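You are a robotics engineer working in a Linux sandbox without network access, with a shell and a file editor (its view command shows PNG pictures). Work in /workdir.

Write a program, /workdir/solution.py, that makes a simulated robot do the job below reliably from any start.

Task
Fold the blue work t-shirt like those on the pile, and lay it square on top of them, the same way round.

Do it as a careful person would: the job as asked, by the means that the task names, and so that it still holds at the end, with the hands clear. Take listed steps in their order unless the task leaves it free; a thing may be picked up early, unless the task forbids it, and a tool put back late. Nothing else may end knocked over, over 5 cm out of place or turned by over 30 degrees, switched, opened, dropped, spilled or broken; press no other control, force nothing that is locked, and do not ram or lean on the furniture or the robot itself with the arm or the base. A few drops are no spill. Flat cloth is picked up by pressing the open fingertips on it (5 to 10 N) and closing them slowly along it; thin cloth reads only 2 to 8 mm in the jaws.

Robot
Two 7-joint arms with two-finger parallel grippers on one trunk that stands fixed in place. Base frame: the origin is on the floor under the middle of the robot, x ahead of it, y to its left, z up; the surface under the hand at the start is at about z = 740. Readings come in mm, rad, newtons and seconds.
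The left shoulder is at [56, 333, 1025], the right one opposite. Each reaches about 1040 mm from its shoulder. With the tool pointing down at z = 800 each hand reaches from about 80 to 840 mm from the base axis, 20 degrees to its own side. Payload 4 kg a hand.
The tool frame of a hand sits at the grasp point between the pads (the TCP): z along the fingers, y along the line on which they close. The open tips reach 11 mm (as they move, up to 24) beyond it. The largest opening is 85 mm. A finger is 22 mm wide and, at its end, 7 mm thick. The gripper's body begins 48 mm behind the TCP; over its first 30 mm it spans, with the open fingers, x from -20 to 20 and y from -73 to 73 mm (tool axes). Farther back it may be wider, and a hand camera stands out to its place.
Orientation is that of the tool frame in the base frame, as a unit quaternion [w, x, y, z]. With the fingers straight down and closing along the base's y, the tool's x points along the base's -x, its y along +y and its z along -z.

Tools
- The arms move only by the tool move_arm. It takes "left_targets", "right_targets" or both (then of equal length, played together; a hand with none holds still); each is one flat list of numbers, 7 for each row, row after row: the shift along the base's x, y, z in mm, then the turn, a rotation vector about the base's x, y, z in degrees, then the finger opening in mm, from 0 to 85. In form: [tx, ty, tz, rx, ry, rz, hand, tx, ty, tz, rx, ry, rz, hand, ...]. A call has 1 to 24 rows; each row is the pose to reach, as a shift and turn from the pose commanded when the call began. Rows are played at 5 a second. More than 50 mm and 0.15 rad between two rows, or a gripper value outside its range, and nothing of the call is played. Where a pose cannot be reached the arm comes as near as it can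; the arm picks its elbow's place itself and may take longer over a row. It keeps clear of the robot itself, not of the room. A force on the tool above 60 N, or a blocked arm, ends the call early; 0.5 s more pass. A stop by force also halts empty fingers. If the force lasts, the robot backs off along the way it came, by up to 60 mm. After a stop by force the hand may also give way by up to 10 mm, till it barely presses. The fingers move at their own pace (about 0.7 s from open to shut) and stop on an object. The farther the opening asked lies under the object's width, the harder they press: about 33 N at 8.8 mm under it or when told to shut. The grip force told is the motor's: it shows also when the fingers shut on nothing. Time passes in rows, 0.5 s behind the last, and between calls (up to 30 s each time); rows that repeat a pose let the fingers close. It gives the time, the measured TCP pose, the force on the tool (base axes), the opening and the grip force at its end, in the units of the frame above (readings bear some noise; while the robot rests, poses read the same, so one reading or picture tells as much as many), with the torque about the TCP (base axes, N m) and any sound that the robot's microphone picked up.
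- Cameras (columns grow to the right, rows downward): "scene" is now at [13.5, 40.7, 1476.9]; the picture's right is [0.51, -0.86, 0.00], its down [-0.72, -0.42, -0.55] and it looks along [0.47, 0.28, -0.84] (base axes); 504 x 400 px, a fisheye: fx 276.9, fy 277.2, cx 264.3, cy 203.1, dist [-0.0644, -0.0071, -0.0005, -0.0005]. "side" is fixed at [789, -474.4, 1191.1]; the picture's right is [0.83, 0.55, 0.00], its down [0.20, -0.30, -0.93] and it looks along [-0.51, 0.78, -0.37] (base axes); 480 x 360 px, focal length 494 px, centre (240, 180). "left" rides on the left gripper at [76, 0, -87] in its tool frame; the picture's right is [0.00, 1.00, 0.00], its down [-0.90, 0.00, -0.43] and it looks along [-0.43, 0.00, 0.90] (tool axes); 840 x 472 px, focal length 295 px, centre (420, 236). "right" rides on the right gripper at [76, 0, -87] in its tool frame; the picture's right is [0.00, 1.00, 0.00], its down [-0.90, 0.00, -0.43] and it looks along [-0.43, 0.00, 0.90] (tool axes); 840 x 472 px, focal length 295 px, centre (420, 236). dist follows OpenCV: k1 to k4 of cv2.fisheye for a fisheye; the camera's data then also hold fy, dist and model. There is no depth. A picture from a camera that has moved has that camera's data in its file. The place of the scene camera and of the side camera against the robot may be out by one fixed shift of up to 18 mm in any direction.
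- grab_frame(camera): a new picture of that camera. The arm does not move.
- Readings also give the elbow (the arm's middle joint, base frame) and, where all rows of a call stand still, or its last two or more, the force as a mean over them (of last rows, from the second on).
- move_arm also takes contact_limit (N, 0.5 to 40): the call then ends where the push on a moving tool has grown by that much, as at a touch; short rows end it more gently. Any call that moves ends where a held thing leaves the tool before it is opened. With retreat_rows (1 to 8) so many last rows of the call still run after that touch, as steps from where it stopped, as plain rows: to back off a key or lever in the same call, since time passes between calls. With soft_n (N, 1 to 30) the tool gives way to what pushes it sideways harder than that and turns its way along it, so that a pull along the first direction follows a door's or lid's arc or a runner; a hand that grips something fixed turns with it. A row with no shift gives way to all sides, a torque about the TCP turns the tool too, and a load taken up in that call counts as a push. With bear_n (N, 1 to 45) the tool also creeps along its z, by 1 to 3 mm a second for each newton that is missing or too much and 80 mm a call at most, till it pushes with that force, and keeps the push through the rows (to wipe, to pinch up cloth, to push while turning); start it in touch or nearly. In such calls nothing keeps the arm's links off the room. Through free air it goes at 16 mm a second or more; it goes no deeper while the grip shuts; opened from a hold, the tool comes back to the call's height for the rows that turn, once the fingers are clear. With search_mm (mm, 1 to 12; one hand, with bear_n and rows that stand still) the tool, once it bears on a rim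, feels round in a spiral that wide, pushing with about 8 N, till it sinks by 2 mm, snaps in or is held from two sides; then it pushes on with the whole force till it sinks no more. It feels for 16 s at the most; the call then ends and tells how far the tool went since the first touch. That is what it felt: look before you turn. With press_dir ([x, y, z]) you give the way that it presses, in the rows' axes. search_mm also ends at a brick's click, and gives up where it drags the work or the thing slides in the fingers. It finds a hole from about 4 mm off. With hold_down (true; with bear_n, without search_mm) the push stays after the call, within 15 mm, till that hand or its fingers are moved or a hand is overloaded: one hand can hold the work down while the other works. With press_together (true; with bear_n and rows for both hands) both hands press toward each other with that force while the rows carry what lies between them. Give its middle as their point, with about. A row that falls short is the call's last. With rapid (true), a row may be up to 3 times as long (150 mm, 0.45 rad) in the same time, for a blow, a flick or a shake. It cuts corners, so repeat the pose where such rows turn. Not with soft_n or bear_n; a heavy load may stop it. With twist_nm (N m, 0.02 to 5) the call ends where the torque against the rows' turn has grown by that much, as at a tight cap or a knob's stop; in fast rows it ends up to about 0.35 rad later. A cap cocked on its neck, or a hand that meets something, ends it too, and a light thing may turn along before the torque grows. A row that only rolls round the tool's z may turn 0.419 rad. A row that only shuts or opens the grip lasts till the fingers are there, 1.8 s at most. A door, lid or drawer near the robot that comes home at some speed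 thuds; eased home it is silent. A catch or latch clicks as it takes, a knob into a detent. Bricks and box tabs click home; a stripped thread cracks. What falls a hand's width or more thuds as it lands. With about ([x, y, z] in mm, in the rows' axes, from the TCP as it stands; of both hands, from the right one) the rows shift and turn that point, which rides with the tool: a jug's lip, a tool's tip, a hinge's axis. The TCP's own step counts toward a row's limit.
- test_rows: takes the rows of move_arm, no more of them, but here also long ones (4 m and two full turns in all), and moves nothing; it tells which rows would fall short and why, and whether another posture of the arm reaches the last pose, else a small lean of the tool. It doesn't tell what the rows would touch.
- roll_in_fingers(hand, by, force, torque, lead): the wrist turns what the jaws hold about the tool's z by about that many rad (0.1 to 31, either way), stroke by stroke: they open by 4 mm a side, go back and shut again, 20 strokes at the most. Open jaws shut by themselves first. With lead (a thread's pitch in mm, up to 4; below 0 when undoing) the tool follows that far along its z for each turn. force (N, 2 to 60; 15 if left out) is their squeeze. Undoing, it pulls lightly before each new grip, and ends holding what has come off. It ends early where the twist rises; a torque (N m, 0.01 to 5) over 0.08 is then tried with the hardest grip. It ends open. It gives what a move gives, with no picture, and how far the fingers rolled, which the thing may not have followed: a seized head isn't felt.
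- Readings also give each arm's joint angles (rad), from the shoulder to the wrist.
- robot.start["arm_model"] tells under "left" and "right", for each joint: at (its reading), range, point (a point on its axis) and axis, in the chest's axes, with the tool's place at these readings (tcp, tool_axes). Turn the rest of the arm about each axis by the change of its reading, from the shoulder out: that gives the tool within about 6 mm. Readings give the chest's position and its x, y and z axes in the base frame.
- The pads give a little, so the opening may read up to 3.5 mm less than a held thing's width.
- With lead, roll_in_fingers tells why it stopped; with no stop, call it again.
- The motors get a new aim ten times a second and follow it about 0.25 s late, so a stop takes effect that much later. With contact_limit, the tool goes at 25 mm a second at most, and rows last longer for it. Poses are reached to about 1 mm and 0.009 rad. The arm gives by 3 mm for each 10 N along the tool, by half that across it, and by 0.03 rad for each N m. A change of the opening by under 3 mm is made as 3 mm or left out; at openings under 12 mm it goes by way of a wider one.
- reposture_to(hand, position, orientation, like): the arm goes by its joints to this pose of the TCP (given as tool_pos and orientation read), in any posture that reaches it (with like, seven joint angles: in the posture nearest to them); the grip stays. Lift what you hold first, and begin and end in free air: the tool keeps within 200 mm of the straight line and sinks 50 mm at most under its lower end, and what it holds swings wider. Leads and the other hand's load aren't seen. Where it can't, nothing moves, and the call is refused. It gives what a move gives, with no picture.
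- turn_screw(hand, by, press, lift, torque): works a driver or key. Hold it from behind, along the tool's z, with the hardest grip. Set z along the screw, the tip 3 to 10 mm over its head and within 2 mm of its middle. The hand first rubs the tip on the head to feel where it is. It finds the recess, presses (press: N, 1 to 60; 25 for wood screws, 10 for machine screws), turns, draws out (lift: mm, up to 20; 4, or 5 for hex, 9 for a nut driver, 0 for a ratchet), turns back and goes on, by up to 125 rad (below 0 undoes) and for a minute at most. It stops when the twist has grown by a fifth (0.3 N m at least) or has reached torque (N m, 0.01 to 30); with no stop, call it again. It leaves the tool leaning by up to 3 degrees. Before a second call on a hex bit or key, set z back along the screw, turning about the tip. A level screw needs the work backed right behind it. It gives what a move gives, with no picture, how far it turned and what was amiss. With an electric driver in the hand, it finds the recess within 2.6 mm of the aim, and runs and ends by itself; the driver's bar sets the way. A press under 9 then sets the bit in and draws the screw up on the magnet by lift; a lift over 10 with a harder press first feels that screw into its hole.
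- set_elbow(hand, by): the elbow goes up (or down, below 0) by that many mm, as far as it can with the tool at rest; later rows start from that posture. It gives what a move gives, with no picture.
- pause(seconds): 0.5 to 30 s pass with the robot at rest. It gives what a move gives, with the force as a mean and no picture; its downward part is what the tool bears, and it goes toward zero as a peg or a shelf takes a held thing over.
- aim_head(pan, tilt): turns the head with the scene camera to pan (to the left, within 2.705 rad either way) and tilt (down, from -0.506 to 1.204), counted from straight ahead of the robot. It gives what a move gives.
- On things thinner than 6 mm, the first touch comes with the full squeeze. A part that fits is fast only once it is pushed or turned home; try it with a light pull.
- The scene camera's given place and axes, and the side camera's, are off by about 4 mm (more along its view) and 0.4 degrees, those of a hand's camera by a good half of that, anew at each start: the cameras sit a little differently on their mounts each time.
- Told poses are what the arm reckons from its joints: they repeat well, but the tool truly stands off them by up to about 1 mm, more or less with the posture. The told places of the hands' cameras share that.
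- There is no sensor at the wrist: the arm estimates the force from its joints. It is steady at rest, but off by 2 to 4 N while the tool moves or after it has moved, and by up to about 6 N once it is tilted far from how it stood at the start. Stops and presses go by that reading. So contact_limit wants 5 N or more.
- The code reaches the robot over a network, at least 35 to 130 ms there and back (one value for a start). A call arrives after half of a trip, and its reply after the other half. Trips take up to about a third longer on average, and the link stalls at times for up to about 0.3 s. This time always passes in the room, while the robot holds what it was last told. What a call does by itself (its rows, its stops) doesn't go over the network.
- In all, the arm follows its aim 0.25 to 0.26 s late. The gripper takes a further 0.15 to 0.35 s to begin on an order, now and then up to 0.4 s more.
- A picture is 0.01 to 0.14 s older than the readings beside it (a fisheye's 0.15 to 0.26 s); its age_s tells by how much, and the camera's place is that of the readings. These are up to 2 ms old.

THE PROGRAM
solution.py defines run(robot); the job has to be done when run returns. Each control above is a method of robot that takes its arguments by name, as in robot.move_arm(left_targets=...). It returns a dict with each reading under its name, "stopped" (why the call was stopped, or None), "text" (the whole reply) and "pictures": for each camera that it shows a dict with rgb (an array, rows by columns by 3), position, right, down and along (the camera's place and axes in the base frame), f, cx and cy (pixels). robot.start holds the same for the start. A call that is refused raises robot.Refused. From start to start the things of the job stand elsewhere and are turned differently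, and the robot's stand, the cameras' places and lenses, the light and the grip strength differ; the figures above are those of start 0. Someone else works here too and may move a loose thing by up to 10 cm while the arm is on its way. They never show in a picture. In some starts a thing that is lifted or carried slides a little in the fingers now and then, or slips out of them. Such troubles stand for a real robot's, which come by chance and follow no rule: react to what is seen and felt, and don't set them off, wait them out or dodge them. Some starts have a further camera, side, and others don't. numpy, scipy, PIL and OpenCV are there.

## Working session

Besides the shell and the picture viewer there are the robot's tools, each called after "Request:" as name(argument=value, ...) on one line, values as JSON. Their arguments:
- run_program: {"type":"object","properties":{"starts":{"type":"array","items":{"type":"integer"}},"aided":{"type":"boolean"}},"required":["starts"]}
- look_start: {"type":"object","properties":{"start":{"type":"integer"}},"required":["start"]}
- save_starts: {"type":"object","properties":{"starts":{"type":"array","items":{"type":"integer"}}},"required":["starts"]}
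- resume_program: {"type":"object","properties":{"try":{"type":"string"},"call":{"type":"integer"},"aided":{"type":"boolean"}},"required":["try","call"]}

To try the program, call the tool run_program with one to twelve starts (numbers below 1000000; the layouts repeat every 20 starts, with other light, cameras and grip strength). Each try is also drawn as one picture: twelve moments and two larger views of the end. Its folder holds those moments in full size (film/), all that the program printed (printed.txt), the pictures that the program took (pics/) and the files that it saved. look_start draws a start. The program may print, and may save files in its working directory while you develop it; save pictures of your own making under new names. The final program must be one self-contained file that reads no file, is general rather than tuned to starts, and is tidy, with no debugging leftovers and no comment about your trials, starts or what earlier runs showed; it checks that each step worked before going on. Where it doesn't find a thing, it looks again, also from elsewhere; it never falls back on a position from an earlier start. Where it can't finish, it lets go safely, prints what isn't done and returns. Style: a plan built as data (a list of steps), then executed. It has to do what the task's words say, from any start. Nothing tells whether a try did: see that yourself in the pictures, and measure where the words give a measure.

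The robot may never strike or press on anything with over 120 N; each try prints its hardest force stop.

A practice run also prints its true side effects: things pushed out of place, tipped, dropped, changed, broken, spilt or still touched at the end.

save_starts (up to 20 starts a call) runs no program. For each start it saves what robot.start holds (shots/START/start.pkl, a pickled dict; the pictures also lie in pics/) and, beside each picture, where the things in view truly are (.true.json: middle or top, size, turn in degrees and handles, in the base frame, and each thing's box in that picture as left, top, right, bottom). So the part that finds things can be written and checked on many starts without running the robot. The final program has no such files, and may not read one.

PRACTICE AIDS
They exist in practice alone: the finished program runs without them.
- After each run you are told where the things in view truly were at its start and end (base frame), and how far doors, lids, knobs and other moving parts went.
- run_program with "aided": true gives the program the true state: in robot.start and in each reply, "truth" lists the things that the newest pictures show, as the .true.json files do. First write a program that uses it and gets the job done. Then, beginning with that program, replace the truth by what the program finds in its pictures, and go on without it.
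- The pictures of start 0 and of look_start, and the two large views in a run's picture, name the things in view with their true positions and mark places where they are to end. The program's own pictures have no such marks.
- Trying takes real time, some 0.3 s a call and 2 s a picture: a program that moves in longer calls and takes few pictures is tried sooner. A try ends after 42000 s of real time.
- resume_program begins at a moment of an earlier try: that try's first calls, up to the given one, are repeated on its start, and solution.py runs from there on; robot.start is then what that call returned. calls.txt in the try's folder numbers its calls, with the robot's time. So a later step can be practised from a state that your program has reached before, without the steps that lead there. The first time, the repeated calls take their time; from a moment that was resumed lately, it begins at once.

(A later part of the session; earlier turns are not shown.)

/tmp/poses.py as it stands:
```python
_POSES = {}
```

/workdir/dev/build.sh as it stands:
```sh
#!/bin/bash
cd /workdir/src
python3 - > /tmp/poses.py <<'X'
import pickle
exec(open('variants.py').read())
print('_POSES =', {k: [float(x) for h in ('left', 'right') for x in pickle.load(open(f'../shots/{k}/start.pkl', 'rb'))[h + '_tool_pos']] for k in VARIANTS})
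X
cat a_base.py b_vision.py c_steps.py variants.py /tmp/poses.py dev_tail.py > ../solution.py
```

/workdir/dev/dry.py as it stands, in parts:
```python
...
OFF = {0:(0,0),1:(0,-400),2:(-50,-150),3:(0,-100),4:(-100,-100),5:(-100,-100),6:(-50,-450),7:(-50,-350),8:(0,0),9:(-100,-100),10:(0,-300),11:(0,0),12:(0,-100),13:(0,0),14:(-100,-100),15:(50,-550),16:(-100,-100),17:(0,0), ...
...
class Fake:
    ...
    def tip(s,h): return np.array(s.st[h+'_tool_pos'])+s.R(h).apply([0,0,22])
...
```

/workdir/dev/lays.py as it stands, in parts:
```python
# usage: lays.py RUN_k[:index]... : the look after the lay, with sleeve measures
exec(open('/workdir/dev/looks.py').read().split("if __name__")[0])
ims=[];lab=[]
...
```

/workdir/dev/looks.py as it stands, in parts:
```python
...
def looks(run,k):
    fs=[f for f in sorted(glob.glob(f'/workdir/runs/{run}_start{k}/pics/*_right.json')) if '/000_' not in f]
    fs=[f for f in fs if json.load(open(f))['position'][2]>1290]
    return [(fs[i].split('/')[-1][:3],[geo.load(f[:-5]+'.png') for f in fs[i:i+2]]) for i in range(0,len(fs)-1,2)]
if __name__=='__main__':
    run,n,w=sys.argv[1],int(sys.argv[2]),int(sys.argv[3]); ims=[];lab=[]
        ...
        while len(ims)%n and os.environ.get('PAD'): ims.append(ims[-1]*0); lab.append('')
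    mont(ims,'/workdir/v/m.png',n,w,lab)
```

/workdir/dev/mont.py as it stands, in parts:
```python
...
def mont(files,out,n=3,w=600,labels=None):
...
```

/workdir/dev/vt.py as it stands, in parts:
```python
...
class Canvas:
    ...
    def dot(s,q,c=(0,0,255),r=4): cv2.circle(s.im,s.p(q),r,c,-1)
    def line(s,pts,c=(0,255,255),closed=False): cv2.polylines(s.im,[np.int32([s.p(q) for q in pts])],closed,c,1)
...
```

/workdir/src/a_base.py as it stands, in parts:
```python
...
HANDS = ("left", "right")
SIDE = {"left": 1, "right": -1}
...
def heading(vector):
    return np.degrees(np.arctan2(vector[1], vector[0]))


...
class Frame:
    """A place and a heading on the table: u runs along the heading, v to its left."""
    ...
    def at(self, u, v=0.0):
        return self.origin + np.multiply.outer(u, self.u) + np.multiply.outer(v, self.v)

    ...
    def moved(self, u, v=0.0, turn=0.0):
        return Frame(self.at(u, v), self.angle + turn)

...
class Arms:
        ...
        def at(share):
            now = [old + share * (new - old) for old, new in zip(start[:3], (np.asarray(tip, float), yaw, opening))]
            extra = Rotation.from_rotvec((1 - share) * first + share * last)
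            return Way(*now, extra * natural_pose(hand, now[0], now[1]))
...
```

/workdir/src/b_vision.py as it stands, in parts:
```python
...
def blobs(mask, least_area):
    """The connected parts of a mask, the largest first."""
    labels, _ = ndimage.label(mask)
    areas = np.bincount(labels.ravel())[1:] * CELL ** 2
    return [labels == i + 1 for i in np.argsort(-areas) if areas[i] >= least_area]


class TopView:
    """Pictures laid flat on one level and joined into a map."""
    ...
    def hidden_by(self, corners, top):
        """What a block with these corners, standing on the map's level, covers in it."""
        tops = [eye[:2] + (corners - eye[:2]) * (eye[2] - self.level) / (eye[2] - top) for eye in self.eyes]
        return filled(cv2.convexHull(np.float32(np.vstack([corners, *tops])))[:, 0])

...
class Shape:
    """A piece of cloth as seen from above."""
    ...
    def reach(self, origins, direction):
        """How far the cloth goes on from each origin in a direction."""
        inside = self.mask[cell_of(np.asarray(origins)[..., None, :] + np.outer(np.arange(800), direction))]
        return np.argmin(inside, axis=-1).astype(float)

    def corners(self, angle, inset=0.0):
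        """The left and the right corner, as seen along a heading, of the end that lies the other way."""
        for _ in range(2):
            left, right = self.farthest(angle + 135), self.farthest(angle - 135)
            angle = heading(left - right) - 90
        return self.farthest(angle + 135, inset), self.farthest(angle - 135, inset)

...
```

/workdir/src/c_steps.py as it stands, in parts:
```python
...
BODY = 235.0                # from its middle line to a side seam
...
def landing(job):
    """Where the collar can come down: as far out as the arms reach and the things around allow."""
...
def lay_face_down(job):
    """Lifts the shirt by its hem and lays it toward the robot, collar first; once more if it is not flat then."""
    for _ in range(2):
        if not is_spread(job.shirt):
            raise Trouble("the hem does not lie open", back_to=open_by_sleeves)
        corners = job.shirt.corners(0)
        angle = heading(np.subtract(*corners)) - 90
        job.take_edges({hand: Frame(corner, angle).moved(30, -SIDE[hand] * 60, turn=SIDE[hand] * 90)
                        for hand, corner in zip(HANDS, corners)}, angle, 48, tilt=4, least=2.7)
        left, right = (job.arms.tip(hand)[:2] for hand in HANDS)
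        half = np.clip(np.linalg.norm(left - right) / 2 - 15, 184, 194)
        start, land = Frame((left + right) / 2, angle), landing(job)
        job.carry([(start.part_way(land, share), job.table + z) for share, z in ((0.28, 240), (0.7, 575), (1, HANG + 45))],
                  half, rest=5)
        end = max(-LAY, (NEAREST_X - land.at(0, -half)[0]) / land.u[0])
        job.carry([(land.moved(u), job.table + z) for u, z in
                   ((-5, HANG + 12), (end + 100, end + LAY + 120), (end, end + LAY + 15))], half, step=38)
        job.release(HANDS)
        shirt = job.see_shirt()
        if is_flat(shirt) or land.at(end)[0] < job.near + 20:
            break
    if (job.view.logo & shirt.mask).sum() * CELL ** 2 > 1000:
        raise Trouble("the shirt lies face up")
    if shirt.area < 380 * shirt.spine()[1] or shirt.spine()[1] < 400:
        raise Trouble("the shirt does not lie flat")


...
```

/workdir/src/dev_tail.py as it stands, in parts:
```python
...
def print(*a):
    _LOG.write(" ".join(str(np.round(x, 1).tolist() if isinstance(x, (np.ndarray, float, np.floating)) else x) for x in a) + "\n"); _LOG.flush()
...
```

```bash
cd /workdir && bash dev/build.sh && python3 dev/dry.py 104 115 101 2>&1 | tail -30; cat > /tmp/hg.py <<'X'
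exec(open('/workdir/dev/looks.py').read().split("if __name__")[0])
ims=[];lab=[]
for a in '023_60 023_62 023_63 023_64 023_65 026_80 026_84 026_81 026_95 026_82 026_99 023_68'.split():
    r,k=a.split('_'); k=int(k); dx,dy=OFF[k%20]; name,P=looks(r,k)[4]
    v=TopView(P,745); pile=Frame((481+dx,-352+dy),1); corners=pile.at(np.array([-1,-1,1,1])*192+6,np.array([-1,1,1,-1])*148)
    sh=Shape(blobs(v.cloth&~v.hidden_by(corners,779),15000)[0]); cs=sh.corners(0); angle=heading(np.subtract(*cs))-90
    c=Canvas(v.rgb,330+dx,640+dx,-190+dy,420+dy,0.8,0.7); tips=[]
    for hand,corner in zip(HANDS,cs):
        spot=Frame(corner,angle).moved(30,-SIDE[hand]*60,turn=SIDE[hand]*90); b=sh.reach(spot.at(0,[-10,0,10]),spot.u).max()+8
        for e,t in((b,7),(b-48,-7)): c.line([spot.at(e,-11),spot.at(e,11),spot.at(e+t,11),spot.at(e+t,-11)],(0,0,255),True)
        c.dot(corner,(0,255,255),2); tips.append(spot.at(b-24))
    print(a,round(angle),round(np.linalg.norm(tips[0]-tips[1])/2-15)); ims.append(c.im); lab.append(a)
mont(ims,'/workdir/v/m.png',3,640,lab)
X
python3 /tmp/hg.py
```

```text
layout 104
    landing   [955.  10.] -4 629
    close draw_in_seams  133
    close fold_in_half  123
    close lay_on_pile  124
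   t 247
done
layout 115
    lean open_by_sleeves left 33
    landing   [786. 125.] 0 486
    lean draw_in_seams left 31
    lean turn_round left 31
    pile bring_pile_near  [481. -68.]
    lean lay_on_pile left 49
    pile put_pile_back  [ 481. -276.]
   t 338
done
layout 101
    landing   [865.  64.] 0 565
    pile bring_pile_near  [ 481. -143.]
    close lay_on_pile  135
    pile put_pile_back  [ 481. -342.]
   t 318
done
023_60 7 199
023_62 2 199
023_63 8 195
023_64 7 198
023_65 5 197
026_80 9 202
026_84 5 202
026_81 7 206
026_95 8 202
026_82 6 200
026_99 8 200
023_68 7 199
```

View /workdir/v/m.png

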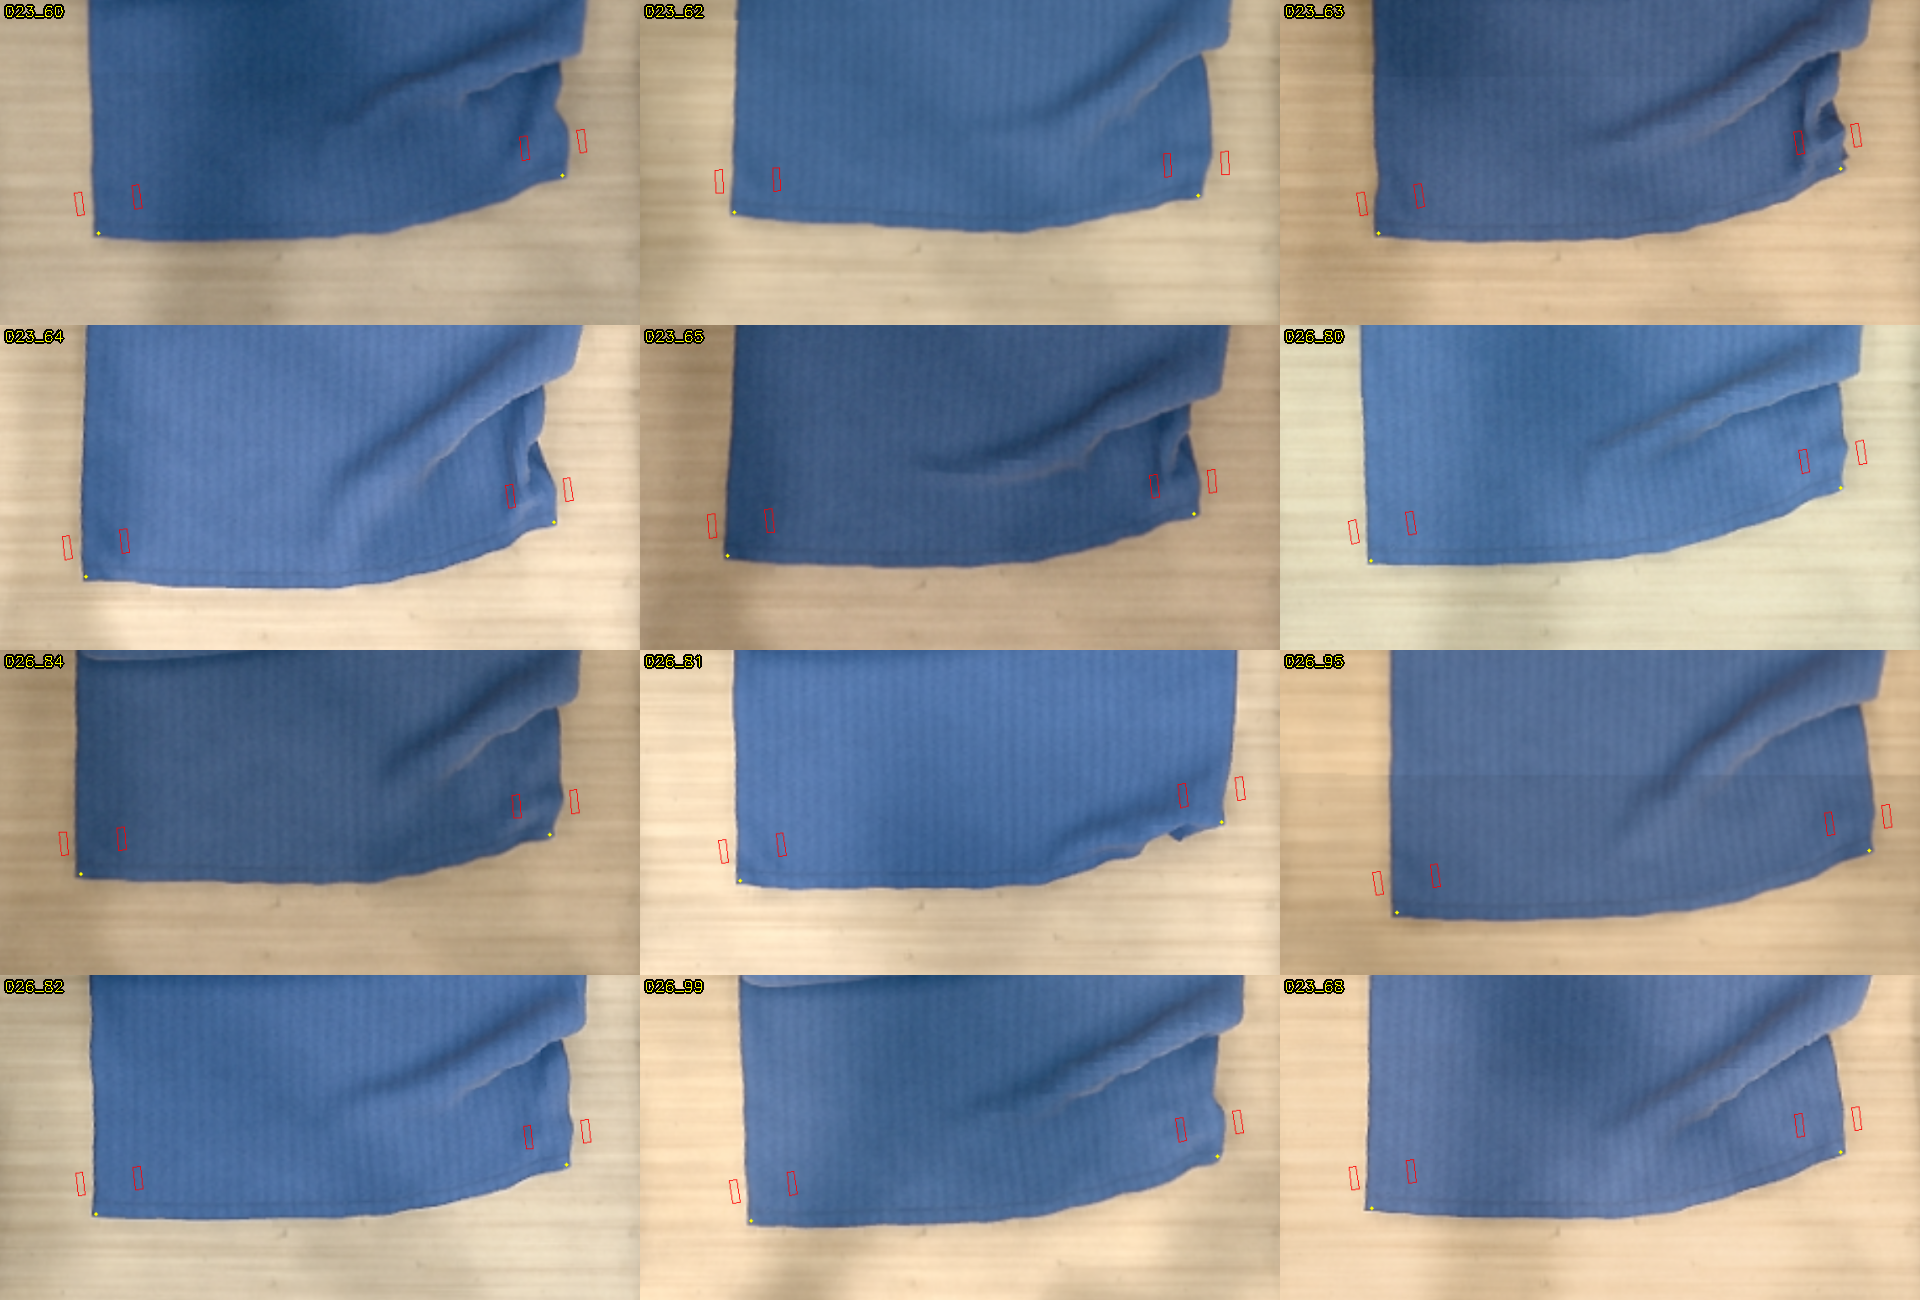

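```bash
cd /workdir && python3 - <<'X'
p='/workdir/src/c_steps.py'; s=open(p).read()
a='''        left, right = (job.arms.tip(hand)[:2] for hand in HANDS)
        half = np.clip(np.linalg.norm(left - right) / 2 - 15, 184, 194)
        start, land = Frame((left + right) / 2, angle), landing(job)
'''
b='''        start, land = Frame(np.mean([job.arms.tip(hand) for hand in HANDS], axis=0), angle), landing(job)
        half = BODY - 42
'''
assert a in s; open(p,'w').write(s.replace(a,b))
X
bash dev/build.sh && python3 dev/dry.py 100 119 2>&1 | tail -14; for f in a_base b_vision c_steps; do cp src/$f.py old/${f}_027.py; done
```

```text
    ~~~~~~~~~^^^^^^^^^^^^^^^^^^^^^^^^^^^^^^^^^^^^^^^^^^^^
               ((-5, HANG + 12), (end + 100, end + LAY + 120), (end, end + LAY + 15))], half, step=38)
               ^^^^^^^^^^^^^^^^^^^^^^^^^^^^^^^^^^^^^^^^^^^^^^^^^^^^^^^^^^^^^^^^^^^^^^^^^^^^^^^^^^^^^^^
  File "/workdir/solution.py", line 573, in carry
    self.arms.move({hand: [way(SIDE[hand], *entry) for entry in path] for hand in HANDS}, **options)
    ~~~~~~~~~~~~~~^^^^^^^^^^^^^^^^^^^^^^^^^^^^^^^^^^^^^^^^^^^^^^^^^^^^^^^^^^^^^^^^^^^^^^^^^^^^^^^^^^
  File "/workdir/solution.py", line 249, in move
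    return any(self._play({hand: way[i:i + 24] for hand, way in rows.items()}, **options)
               for i in range(0, max(map(len, rows.values())), 24))
  File "/workdir/solution.py", line 249, in <genexpr>
    return any(self._play({hand: way[i:i + 24] for hand, way in rows.items()}, **options)
               ~~~~~~~~~~^^^^^^^^^^^^^^^^^^^^^^^^^^^^^^^^^^^^^^^^^^^^^^^^^^^^^^^^^^^^^^^^
  File "/workdir/solution.py", line 229, in _play
    self.reading = self._call("move_arm", **options)
```

Request:
run_program(starts=[100,101,102,104,115,119], aided=true)

```text
start 100: the program ran to its end; ended at 306 s after 147 calls; force stops 0; side effects: none; picture: runs/028_start100/film.png
truly, at the start (base frame, mm): blue work t-shirt middle [571.0, 43.0, 777.0], its own corners (two of the hem, then the upper outer ends) [[466.0, 22.0, 742.0], [571.0, 77.0, 742.0], [502.0, 172.0, 741.0], [513.0, -3.0, 741.0]], the middle of its top edge [696.0, 124.0, 742.0], 14% lying open; brush pot middle [636.0, 495.0, 765.0], turned -90.0 degrees; folded blue t-shirt middle [481.0, -352.0, 769.0], turned -89.0 degrees; pot brush middle [734.0, 505.0, 802.0], turned -90.0 degrees; folded blue t-shirt middle [498.0, -347.0, 749.0], turned -91.0 degrees; red towel middle [482.0, 597.0, 767.0], its own corners [[453.0, 618.0, 745.0], [409.0, 495.0, 745.0], [559.0, 553.0, 768.0], [577.0, 715.0, 741.0]], 25% lying open; steel tray middle [447.0, 587.0, 752.0], turned -90.0 degrees; pot strainer middle [620.0, 591.0, 760.0], turned -90.0 degrees; brush block middle [734.0, 505.0, 753.0], turned -90.0 degrees; dust lid middle [708.0, 587.0, 750.0], turned -90.0 degrees
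truly, at the end (base frame, mm): blue work t-shirt middle [456.0, -350.0, 798.0], its own corners (two of the hem, then the upper outer ends) [[625.0, -247.0, 781.0], [567.0, -378.0, 794.0], [515.0, -415.0, 817.0], [531.0, -290.0, 800.0]], the middle of its top edge [636.0, -330.0, 781.0], 26% lying open; red towel middle [482.0, 597.0, 767.0], its own corners [[453.0, 618.0, 745.0], [409.0, 495.0, 745.0], [559.0, 553.0, 768.0], [577.0, 715.0, 741.0]], 25% lying open; steel tray middle [447.0, 587.0, 752.0], turned -90.0 degrees; pot funnel middle [620.0, 673.0, 762.0], turned -90.0 degrees; pot strainer middle [620.0, 591.0, 760.0], turned -90.0 degrees

start 101: the program ran to its end; ended at 371 s after 184 calls; force stops 0; side effects: none; picture: runs/028_start101/film.png
truly, at the start (base frame, mm): blue work t-shirt middle [607.0, -282.0, 777.0], its own corners (two of the hem, then the upper outer ends) [[515.0, -336.0, 742.0], [596.0, -250.0, 742.0], [500.0, -182.0, 741.0], [567.0, -345.0, 741.0]], the middle of its top edge [699.0, -166.0, 742.0], 14% lying open; folded blue t-shirt middle [481.0, -752.0, 769.0], turned -89.0 degrees; folded blue t-shirt middle [498.0, -747.0, 749.0], turned -91.0 degrees; brush pot middle [636.0, 95.0, 765.0], turned -90.0 degrees; red towel middle [482.0, 197.0, 767.0], its own corners [[453.0, 218.0, 745.0], [409.0, 95.0, 745.0], [559.0, 153.0, 768.0], [577.0, 315.0, 741.0]], 25% lying open; steel tray middle [447.0, 187.0, 752.0], turned -90.0 degrees; pot brush middle [734.0, 105.0, 802.0], turned -90.0 degrees; pot strainer middle [620.0, 191.0, 760.0], turned -90.0 degrees
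truly, at the end (base frame, mm): blue work t-shirt middle [461.0, -742.0, 795.0], its own corners (two of the hem, then the upper outer ends) [[589.0, -679.0, 784.0], [572.0, -807.0, 784.0], [540.0, -804.0, 796.0], [524.0, -692.0, 807.0]], the middle of its top edge [648.0, -719.0, 781.0], 27% lying open

start 102: the program ran to its end; ended at 334 s after 175 calls; force stops 0; side effects: none; picture: runs/028_start102/film.png
truly, at the start (base frame, mm): blue work t-shirt middle [539.0, -83.0, 777.0], its own corners (two of the hem, then the upper outer ends) [[453.0, -147.0, 742.0], [525.0, -53.0, 742.0], [421.0, 4.0, 741.0], [506.0, -150.0, 741.0]], the middle of its top edge [617.0, 43.0, 742.0], 14% lying open; brush pot middle [586.0, 345.0, 765.0], turned -90.0 degrees; folded blue t-shirt middle [431.0, -502.0, 769.0], turned -89.0 degrees; folded blue t-shirt middle [448.0, -497.0, 749.0], turned -91.0 degrees; pot brush middle [684.0, 355.0, 802.0], turned -90.0 degrees; red towel middle [432.0, 447.0, 767.0], its own corners [[403.0, 468.0, 745.0], [359.0, 345.0, 745.0], [509.0, 403.0, 768.0], [527.0, 565.0, 741.0]], 25% lying open
truly, at the end (base frame, mm): blue work t-shirt middle [458.0, -500.0, 797.0], its own corners (two of the hem, then the upper outer ends) [[516.0, -466.0, 781.0], [555.0, -597.0, 790.0], [534.0, -680.0, 780.0], [520.0, -477.0, 790.0]], the middle of its top edge [608.0, -490.0, 781.0], 27% lying open; red towel middle [432.0, 447.0, 767.0], its own corners [[403.0, 468.0, 745.0], [359.0, 345.0, 745.0], [509.0, 403.0, 768.0], [527.0, 565.0, 741.0]], 25% lying open; pot funnel middle [570.0, 523.0, 762.0], turned -90.0 degrees; steel tray middle [397.0, 437.0, 752.0], turned -90.0 degrees; pot strainer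 middle [570.0, 441.0, 760.0], turned -90.0 degrees

start 104: the program ran to its end; ended at 316 s after 149 calls; force stops 0; side effects: none; picture: runs/028_start104/film.png
truly, at the start (base frame, mm): blue work t-shirt middle [431.0, -21.0, 777.0], its own corners (two of the hem, then the upper outer ends) [[344.0, -82.0, 742.0], [418.0, 11.0, 742.0], [317.0, 70.0, 741.0], [397.0, -86.0, 741.0]], the middle of its top edge [513.0, 103.0, 742.0], 14% lying open; pot brush middle [634.0, 405.0, 802.0], turned -90.0 degrees; brush pot middle [536.0, 395.0, 765.0], turned -90.0 degrees; folded blue t-shirt middle [381.0, -452.0, 769.0], turned -89.0 degrees; folded blue t-shirt middle [398.0, -447.0, 749.0], turned -91.0 degrees
truly, at the end (base frame, mm): blue work t-shirt middle [371.0, -448.0, 795.0], its own corners (two of the hem, then the upper outer ends) [[508.0, -407.0, 798.0], [520.0, -500.0, 789.0], [449.0, -497.0, 793.0], [459.0, -387.0, 803.0]], the middle of its top edge [550.0, -426.0, 781.0], 24% lying open; red towel middle [383.0, 497.0, 767.0], its own corners [[353.0, 518.0, 745.0], [309.0, 395.0, 745.0], [459.0, 453.0, 768.0], [477.0, 614.0, 741.0]], 25% lying open; pot funnel middle [520.0, 573.0, 762.0], turned -90.0 degrees; steel tray middle [347.0, 487.0, 752.0], turned -90.0 degrees; pot strainer middle [520.0, 491.0, 760.0], turned -90.0 degrees; pot brush middle [634.0, 405.0, 802.0], turned -90.0 degrees; dust lid middle [608.0, 487.0, 750.0], turned -90.0 degrees; brush pot middle [536.0, 395.0, 765.0], turned -90.0 degrees

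start 115: the program ran to its end; ended at 363 s after 175 calls; force stops 0; side effects: none; picture: runs/028_start115/film.png
truly, at the start (base frame, mm): blue work t-shirt middle [612.0, -512.0, 777.0], its own corners (two of the hem, then the upper outer ends) [[508.0, -539.0, 742.0], [610.0, -478.0, 742.0], [536.0, -387.0, 741.0], [556.0, -561.0, 741.0]], the middle of its top edge [732.0, -425.0, 742.0], 14% lying open; red towel middle [533.0, 47.0, 767.0], its own corners [[503.0, 68.0, 745.0], [459.0, -55.0, 745.0], [609.0, 3.0, 768.0], [627.0, 165.0, 741.0]], 25% lying open; steel tray middle [497.0, 37.0, 752.0], turned -90.0 degrees; brush pot middle [686.0, -55.0, 765.0], turned -90.0 degrees; pot strainer middle [670.0, 41.0, 760.0], turned -90.0 degrees; pot funnel middle [670.0, 123.0, 762.0], turned -90.0 degrees; pot brush middle [784.0, -45.0, 802.0], turned -90.0 degrees; dust lid middle [758.0, 37.0, 750.0], turned -90.0 degrees; brush block middle [784.0, -45.0, 753.0], turned -90.0 degrees
truly, at the end (base frame, mm): blue work t-shirt middle [538.0, -258.0, 754.0], its own corners (two of the hem, then the upper outer ends) [[368.0, -205.0, 745.0], [386.0, -254.0, 744.0], [501.0, -302.0, 755.0], [500.0, -227.0, 761.0]], the middle of its top edge [374.0, -253.0, 742.0], 24% lying open; planet gear middle [502.0, -1106.0, 762.0], turned -90.0 degrees; planet gear middle [502.0, -1173.0, 762.0], turned -79.0 degrees; folded blue t-shirt middle [532.0, -898.0, 769.0], turned -90.0 degrees; ring gear middle [637.0, -1136.0, 775.0], turned -90.0 degrees; folded blue t-shirt middle [548.0, -897.0, 749.0], turned -91.0 degrees; planet gear middle [502.0, -1240.0, 762.0], turned -68.0 degrees; carrier plate middle [628.0, -1317.0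, 762.0], turned -90.0 degrees; gear kit board middle [613.0, -1332.0, 753.0], turned -90.0 degrees

start 119: the program ran to its end; ended at 369 s after 175 calls; force stops 0; side effects: none; picture: runs/028_start119/film.png
truly, at the start (base frame, mm): blue work t-shirt middle [469.0, -403.0, 777.0], its own corners (two of the hem, then the upper outer ends) [[364.0, -421.0, 742.0], [470.0, -369.0, 742.0], [404.0, -272.0, 741.0], [410.0, -448.0, 741.0]], the middle of its top edge [596.0, -325.0, 742.0], 14% lying open; pot brush middle [634.0, 55.0, 802.0], turned -90.0 degrees; brush pot middle [536.0, 45.0, 765.0], turned -90.0 degrees; red towel middle [382.0, 147.0, 767.0], its own corners [[353.0, 168.0, 745.0], [309.0, 45.0, 745.0], [459.0, 103.0, 768.0], [477.0, 265.0, 741.0]], 25% lying open; pot strainer middle [520.0, 141.0, 760.0], turned -90.0 degrees; brush block middle [634.0, 55.0, 753.0], turned -90.0 degrees; folded blue t-shirt middle [381.0, -802.0, 769.0], turned -89.0 degrees; folded blue t-shirt middle [398.0, -797.0, 749.0], turned -91.0 degrees; steel tray middle [347.0, 137.0, 752.0], turned -90.0 degrees
truly, at the end (base frame, mm): blue work t-shirt middle [354.0, -790.0, 795.0], its own corners (two of the hem, then the upper outer ends) [[483.0, -742.0, 781.0], [497.0, -859.0, 783.0], [433.0, -812.0, 794.0], [427.0, -730.0, 796.0]], the middle of its top edge [536.0, -775.0, 781.0], 26% lying open
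```

```bash
cd /workdir; python3 dev/dry.py 100 >/tmp/d100.txt 2>&1; tail -8 /tmp/d100.txt; python3 dev/dry.py 119 > /tmp/d119.txt 2>&1; tail -12 /tmp/dry/log.txt | cut -c1-220
```

```text
layout 100
    landing   [956.   5.] -4 629
    close fold_in_half  133
    close lay_on_pile  124
    close check_pile  128
   t 244
done
    self.reading = self._call("move_arm", **options)
                   ~~~~~~~~~~^^^^^^^^^^^^^^^^^^^^^^^
  File "/workdir/solution.py", line 160, in _call
    return getattr(self.robot, control)(**arguments)
           ~~~~~~~~~~~~~~~~~~~~~~~~~~~~^^^^^^^^^^^^^
  File "/workdir/solution.py", line 1009, in call
    r = getattr(s._r, name)(**kw); s._n += 1
  File "/workdir/dev/dry.py", line 31, in move_arm
    R=Rot.from_rotvec(a[:,3:6],degrees=True);assert (R[1:]*R[:-1].inv()).magnitude().max()<=0.15,'turn'
                                                    ^^^^^^^^^^^^^^^^^^^^^^^^^^^^^^^^^^^^^^^^^^^^
AssertionError: turn
```

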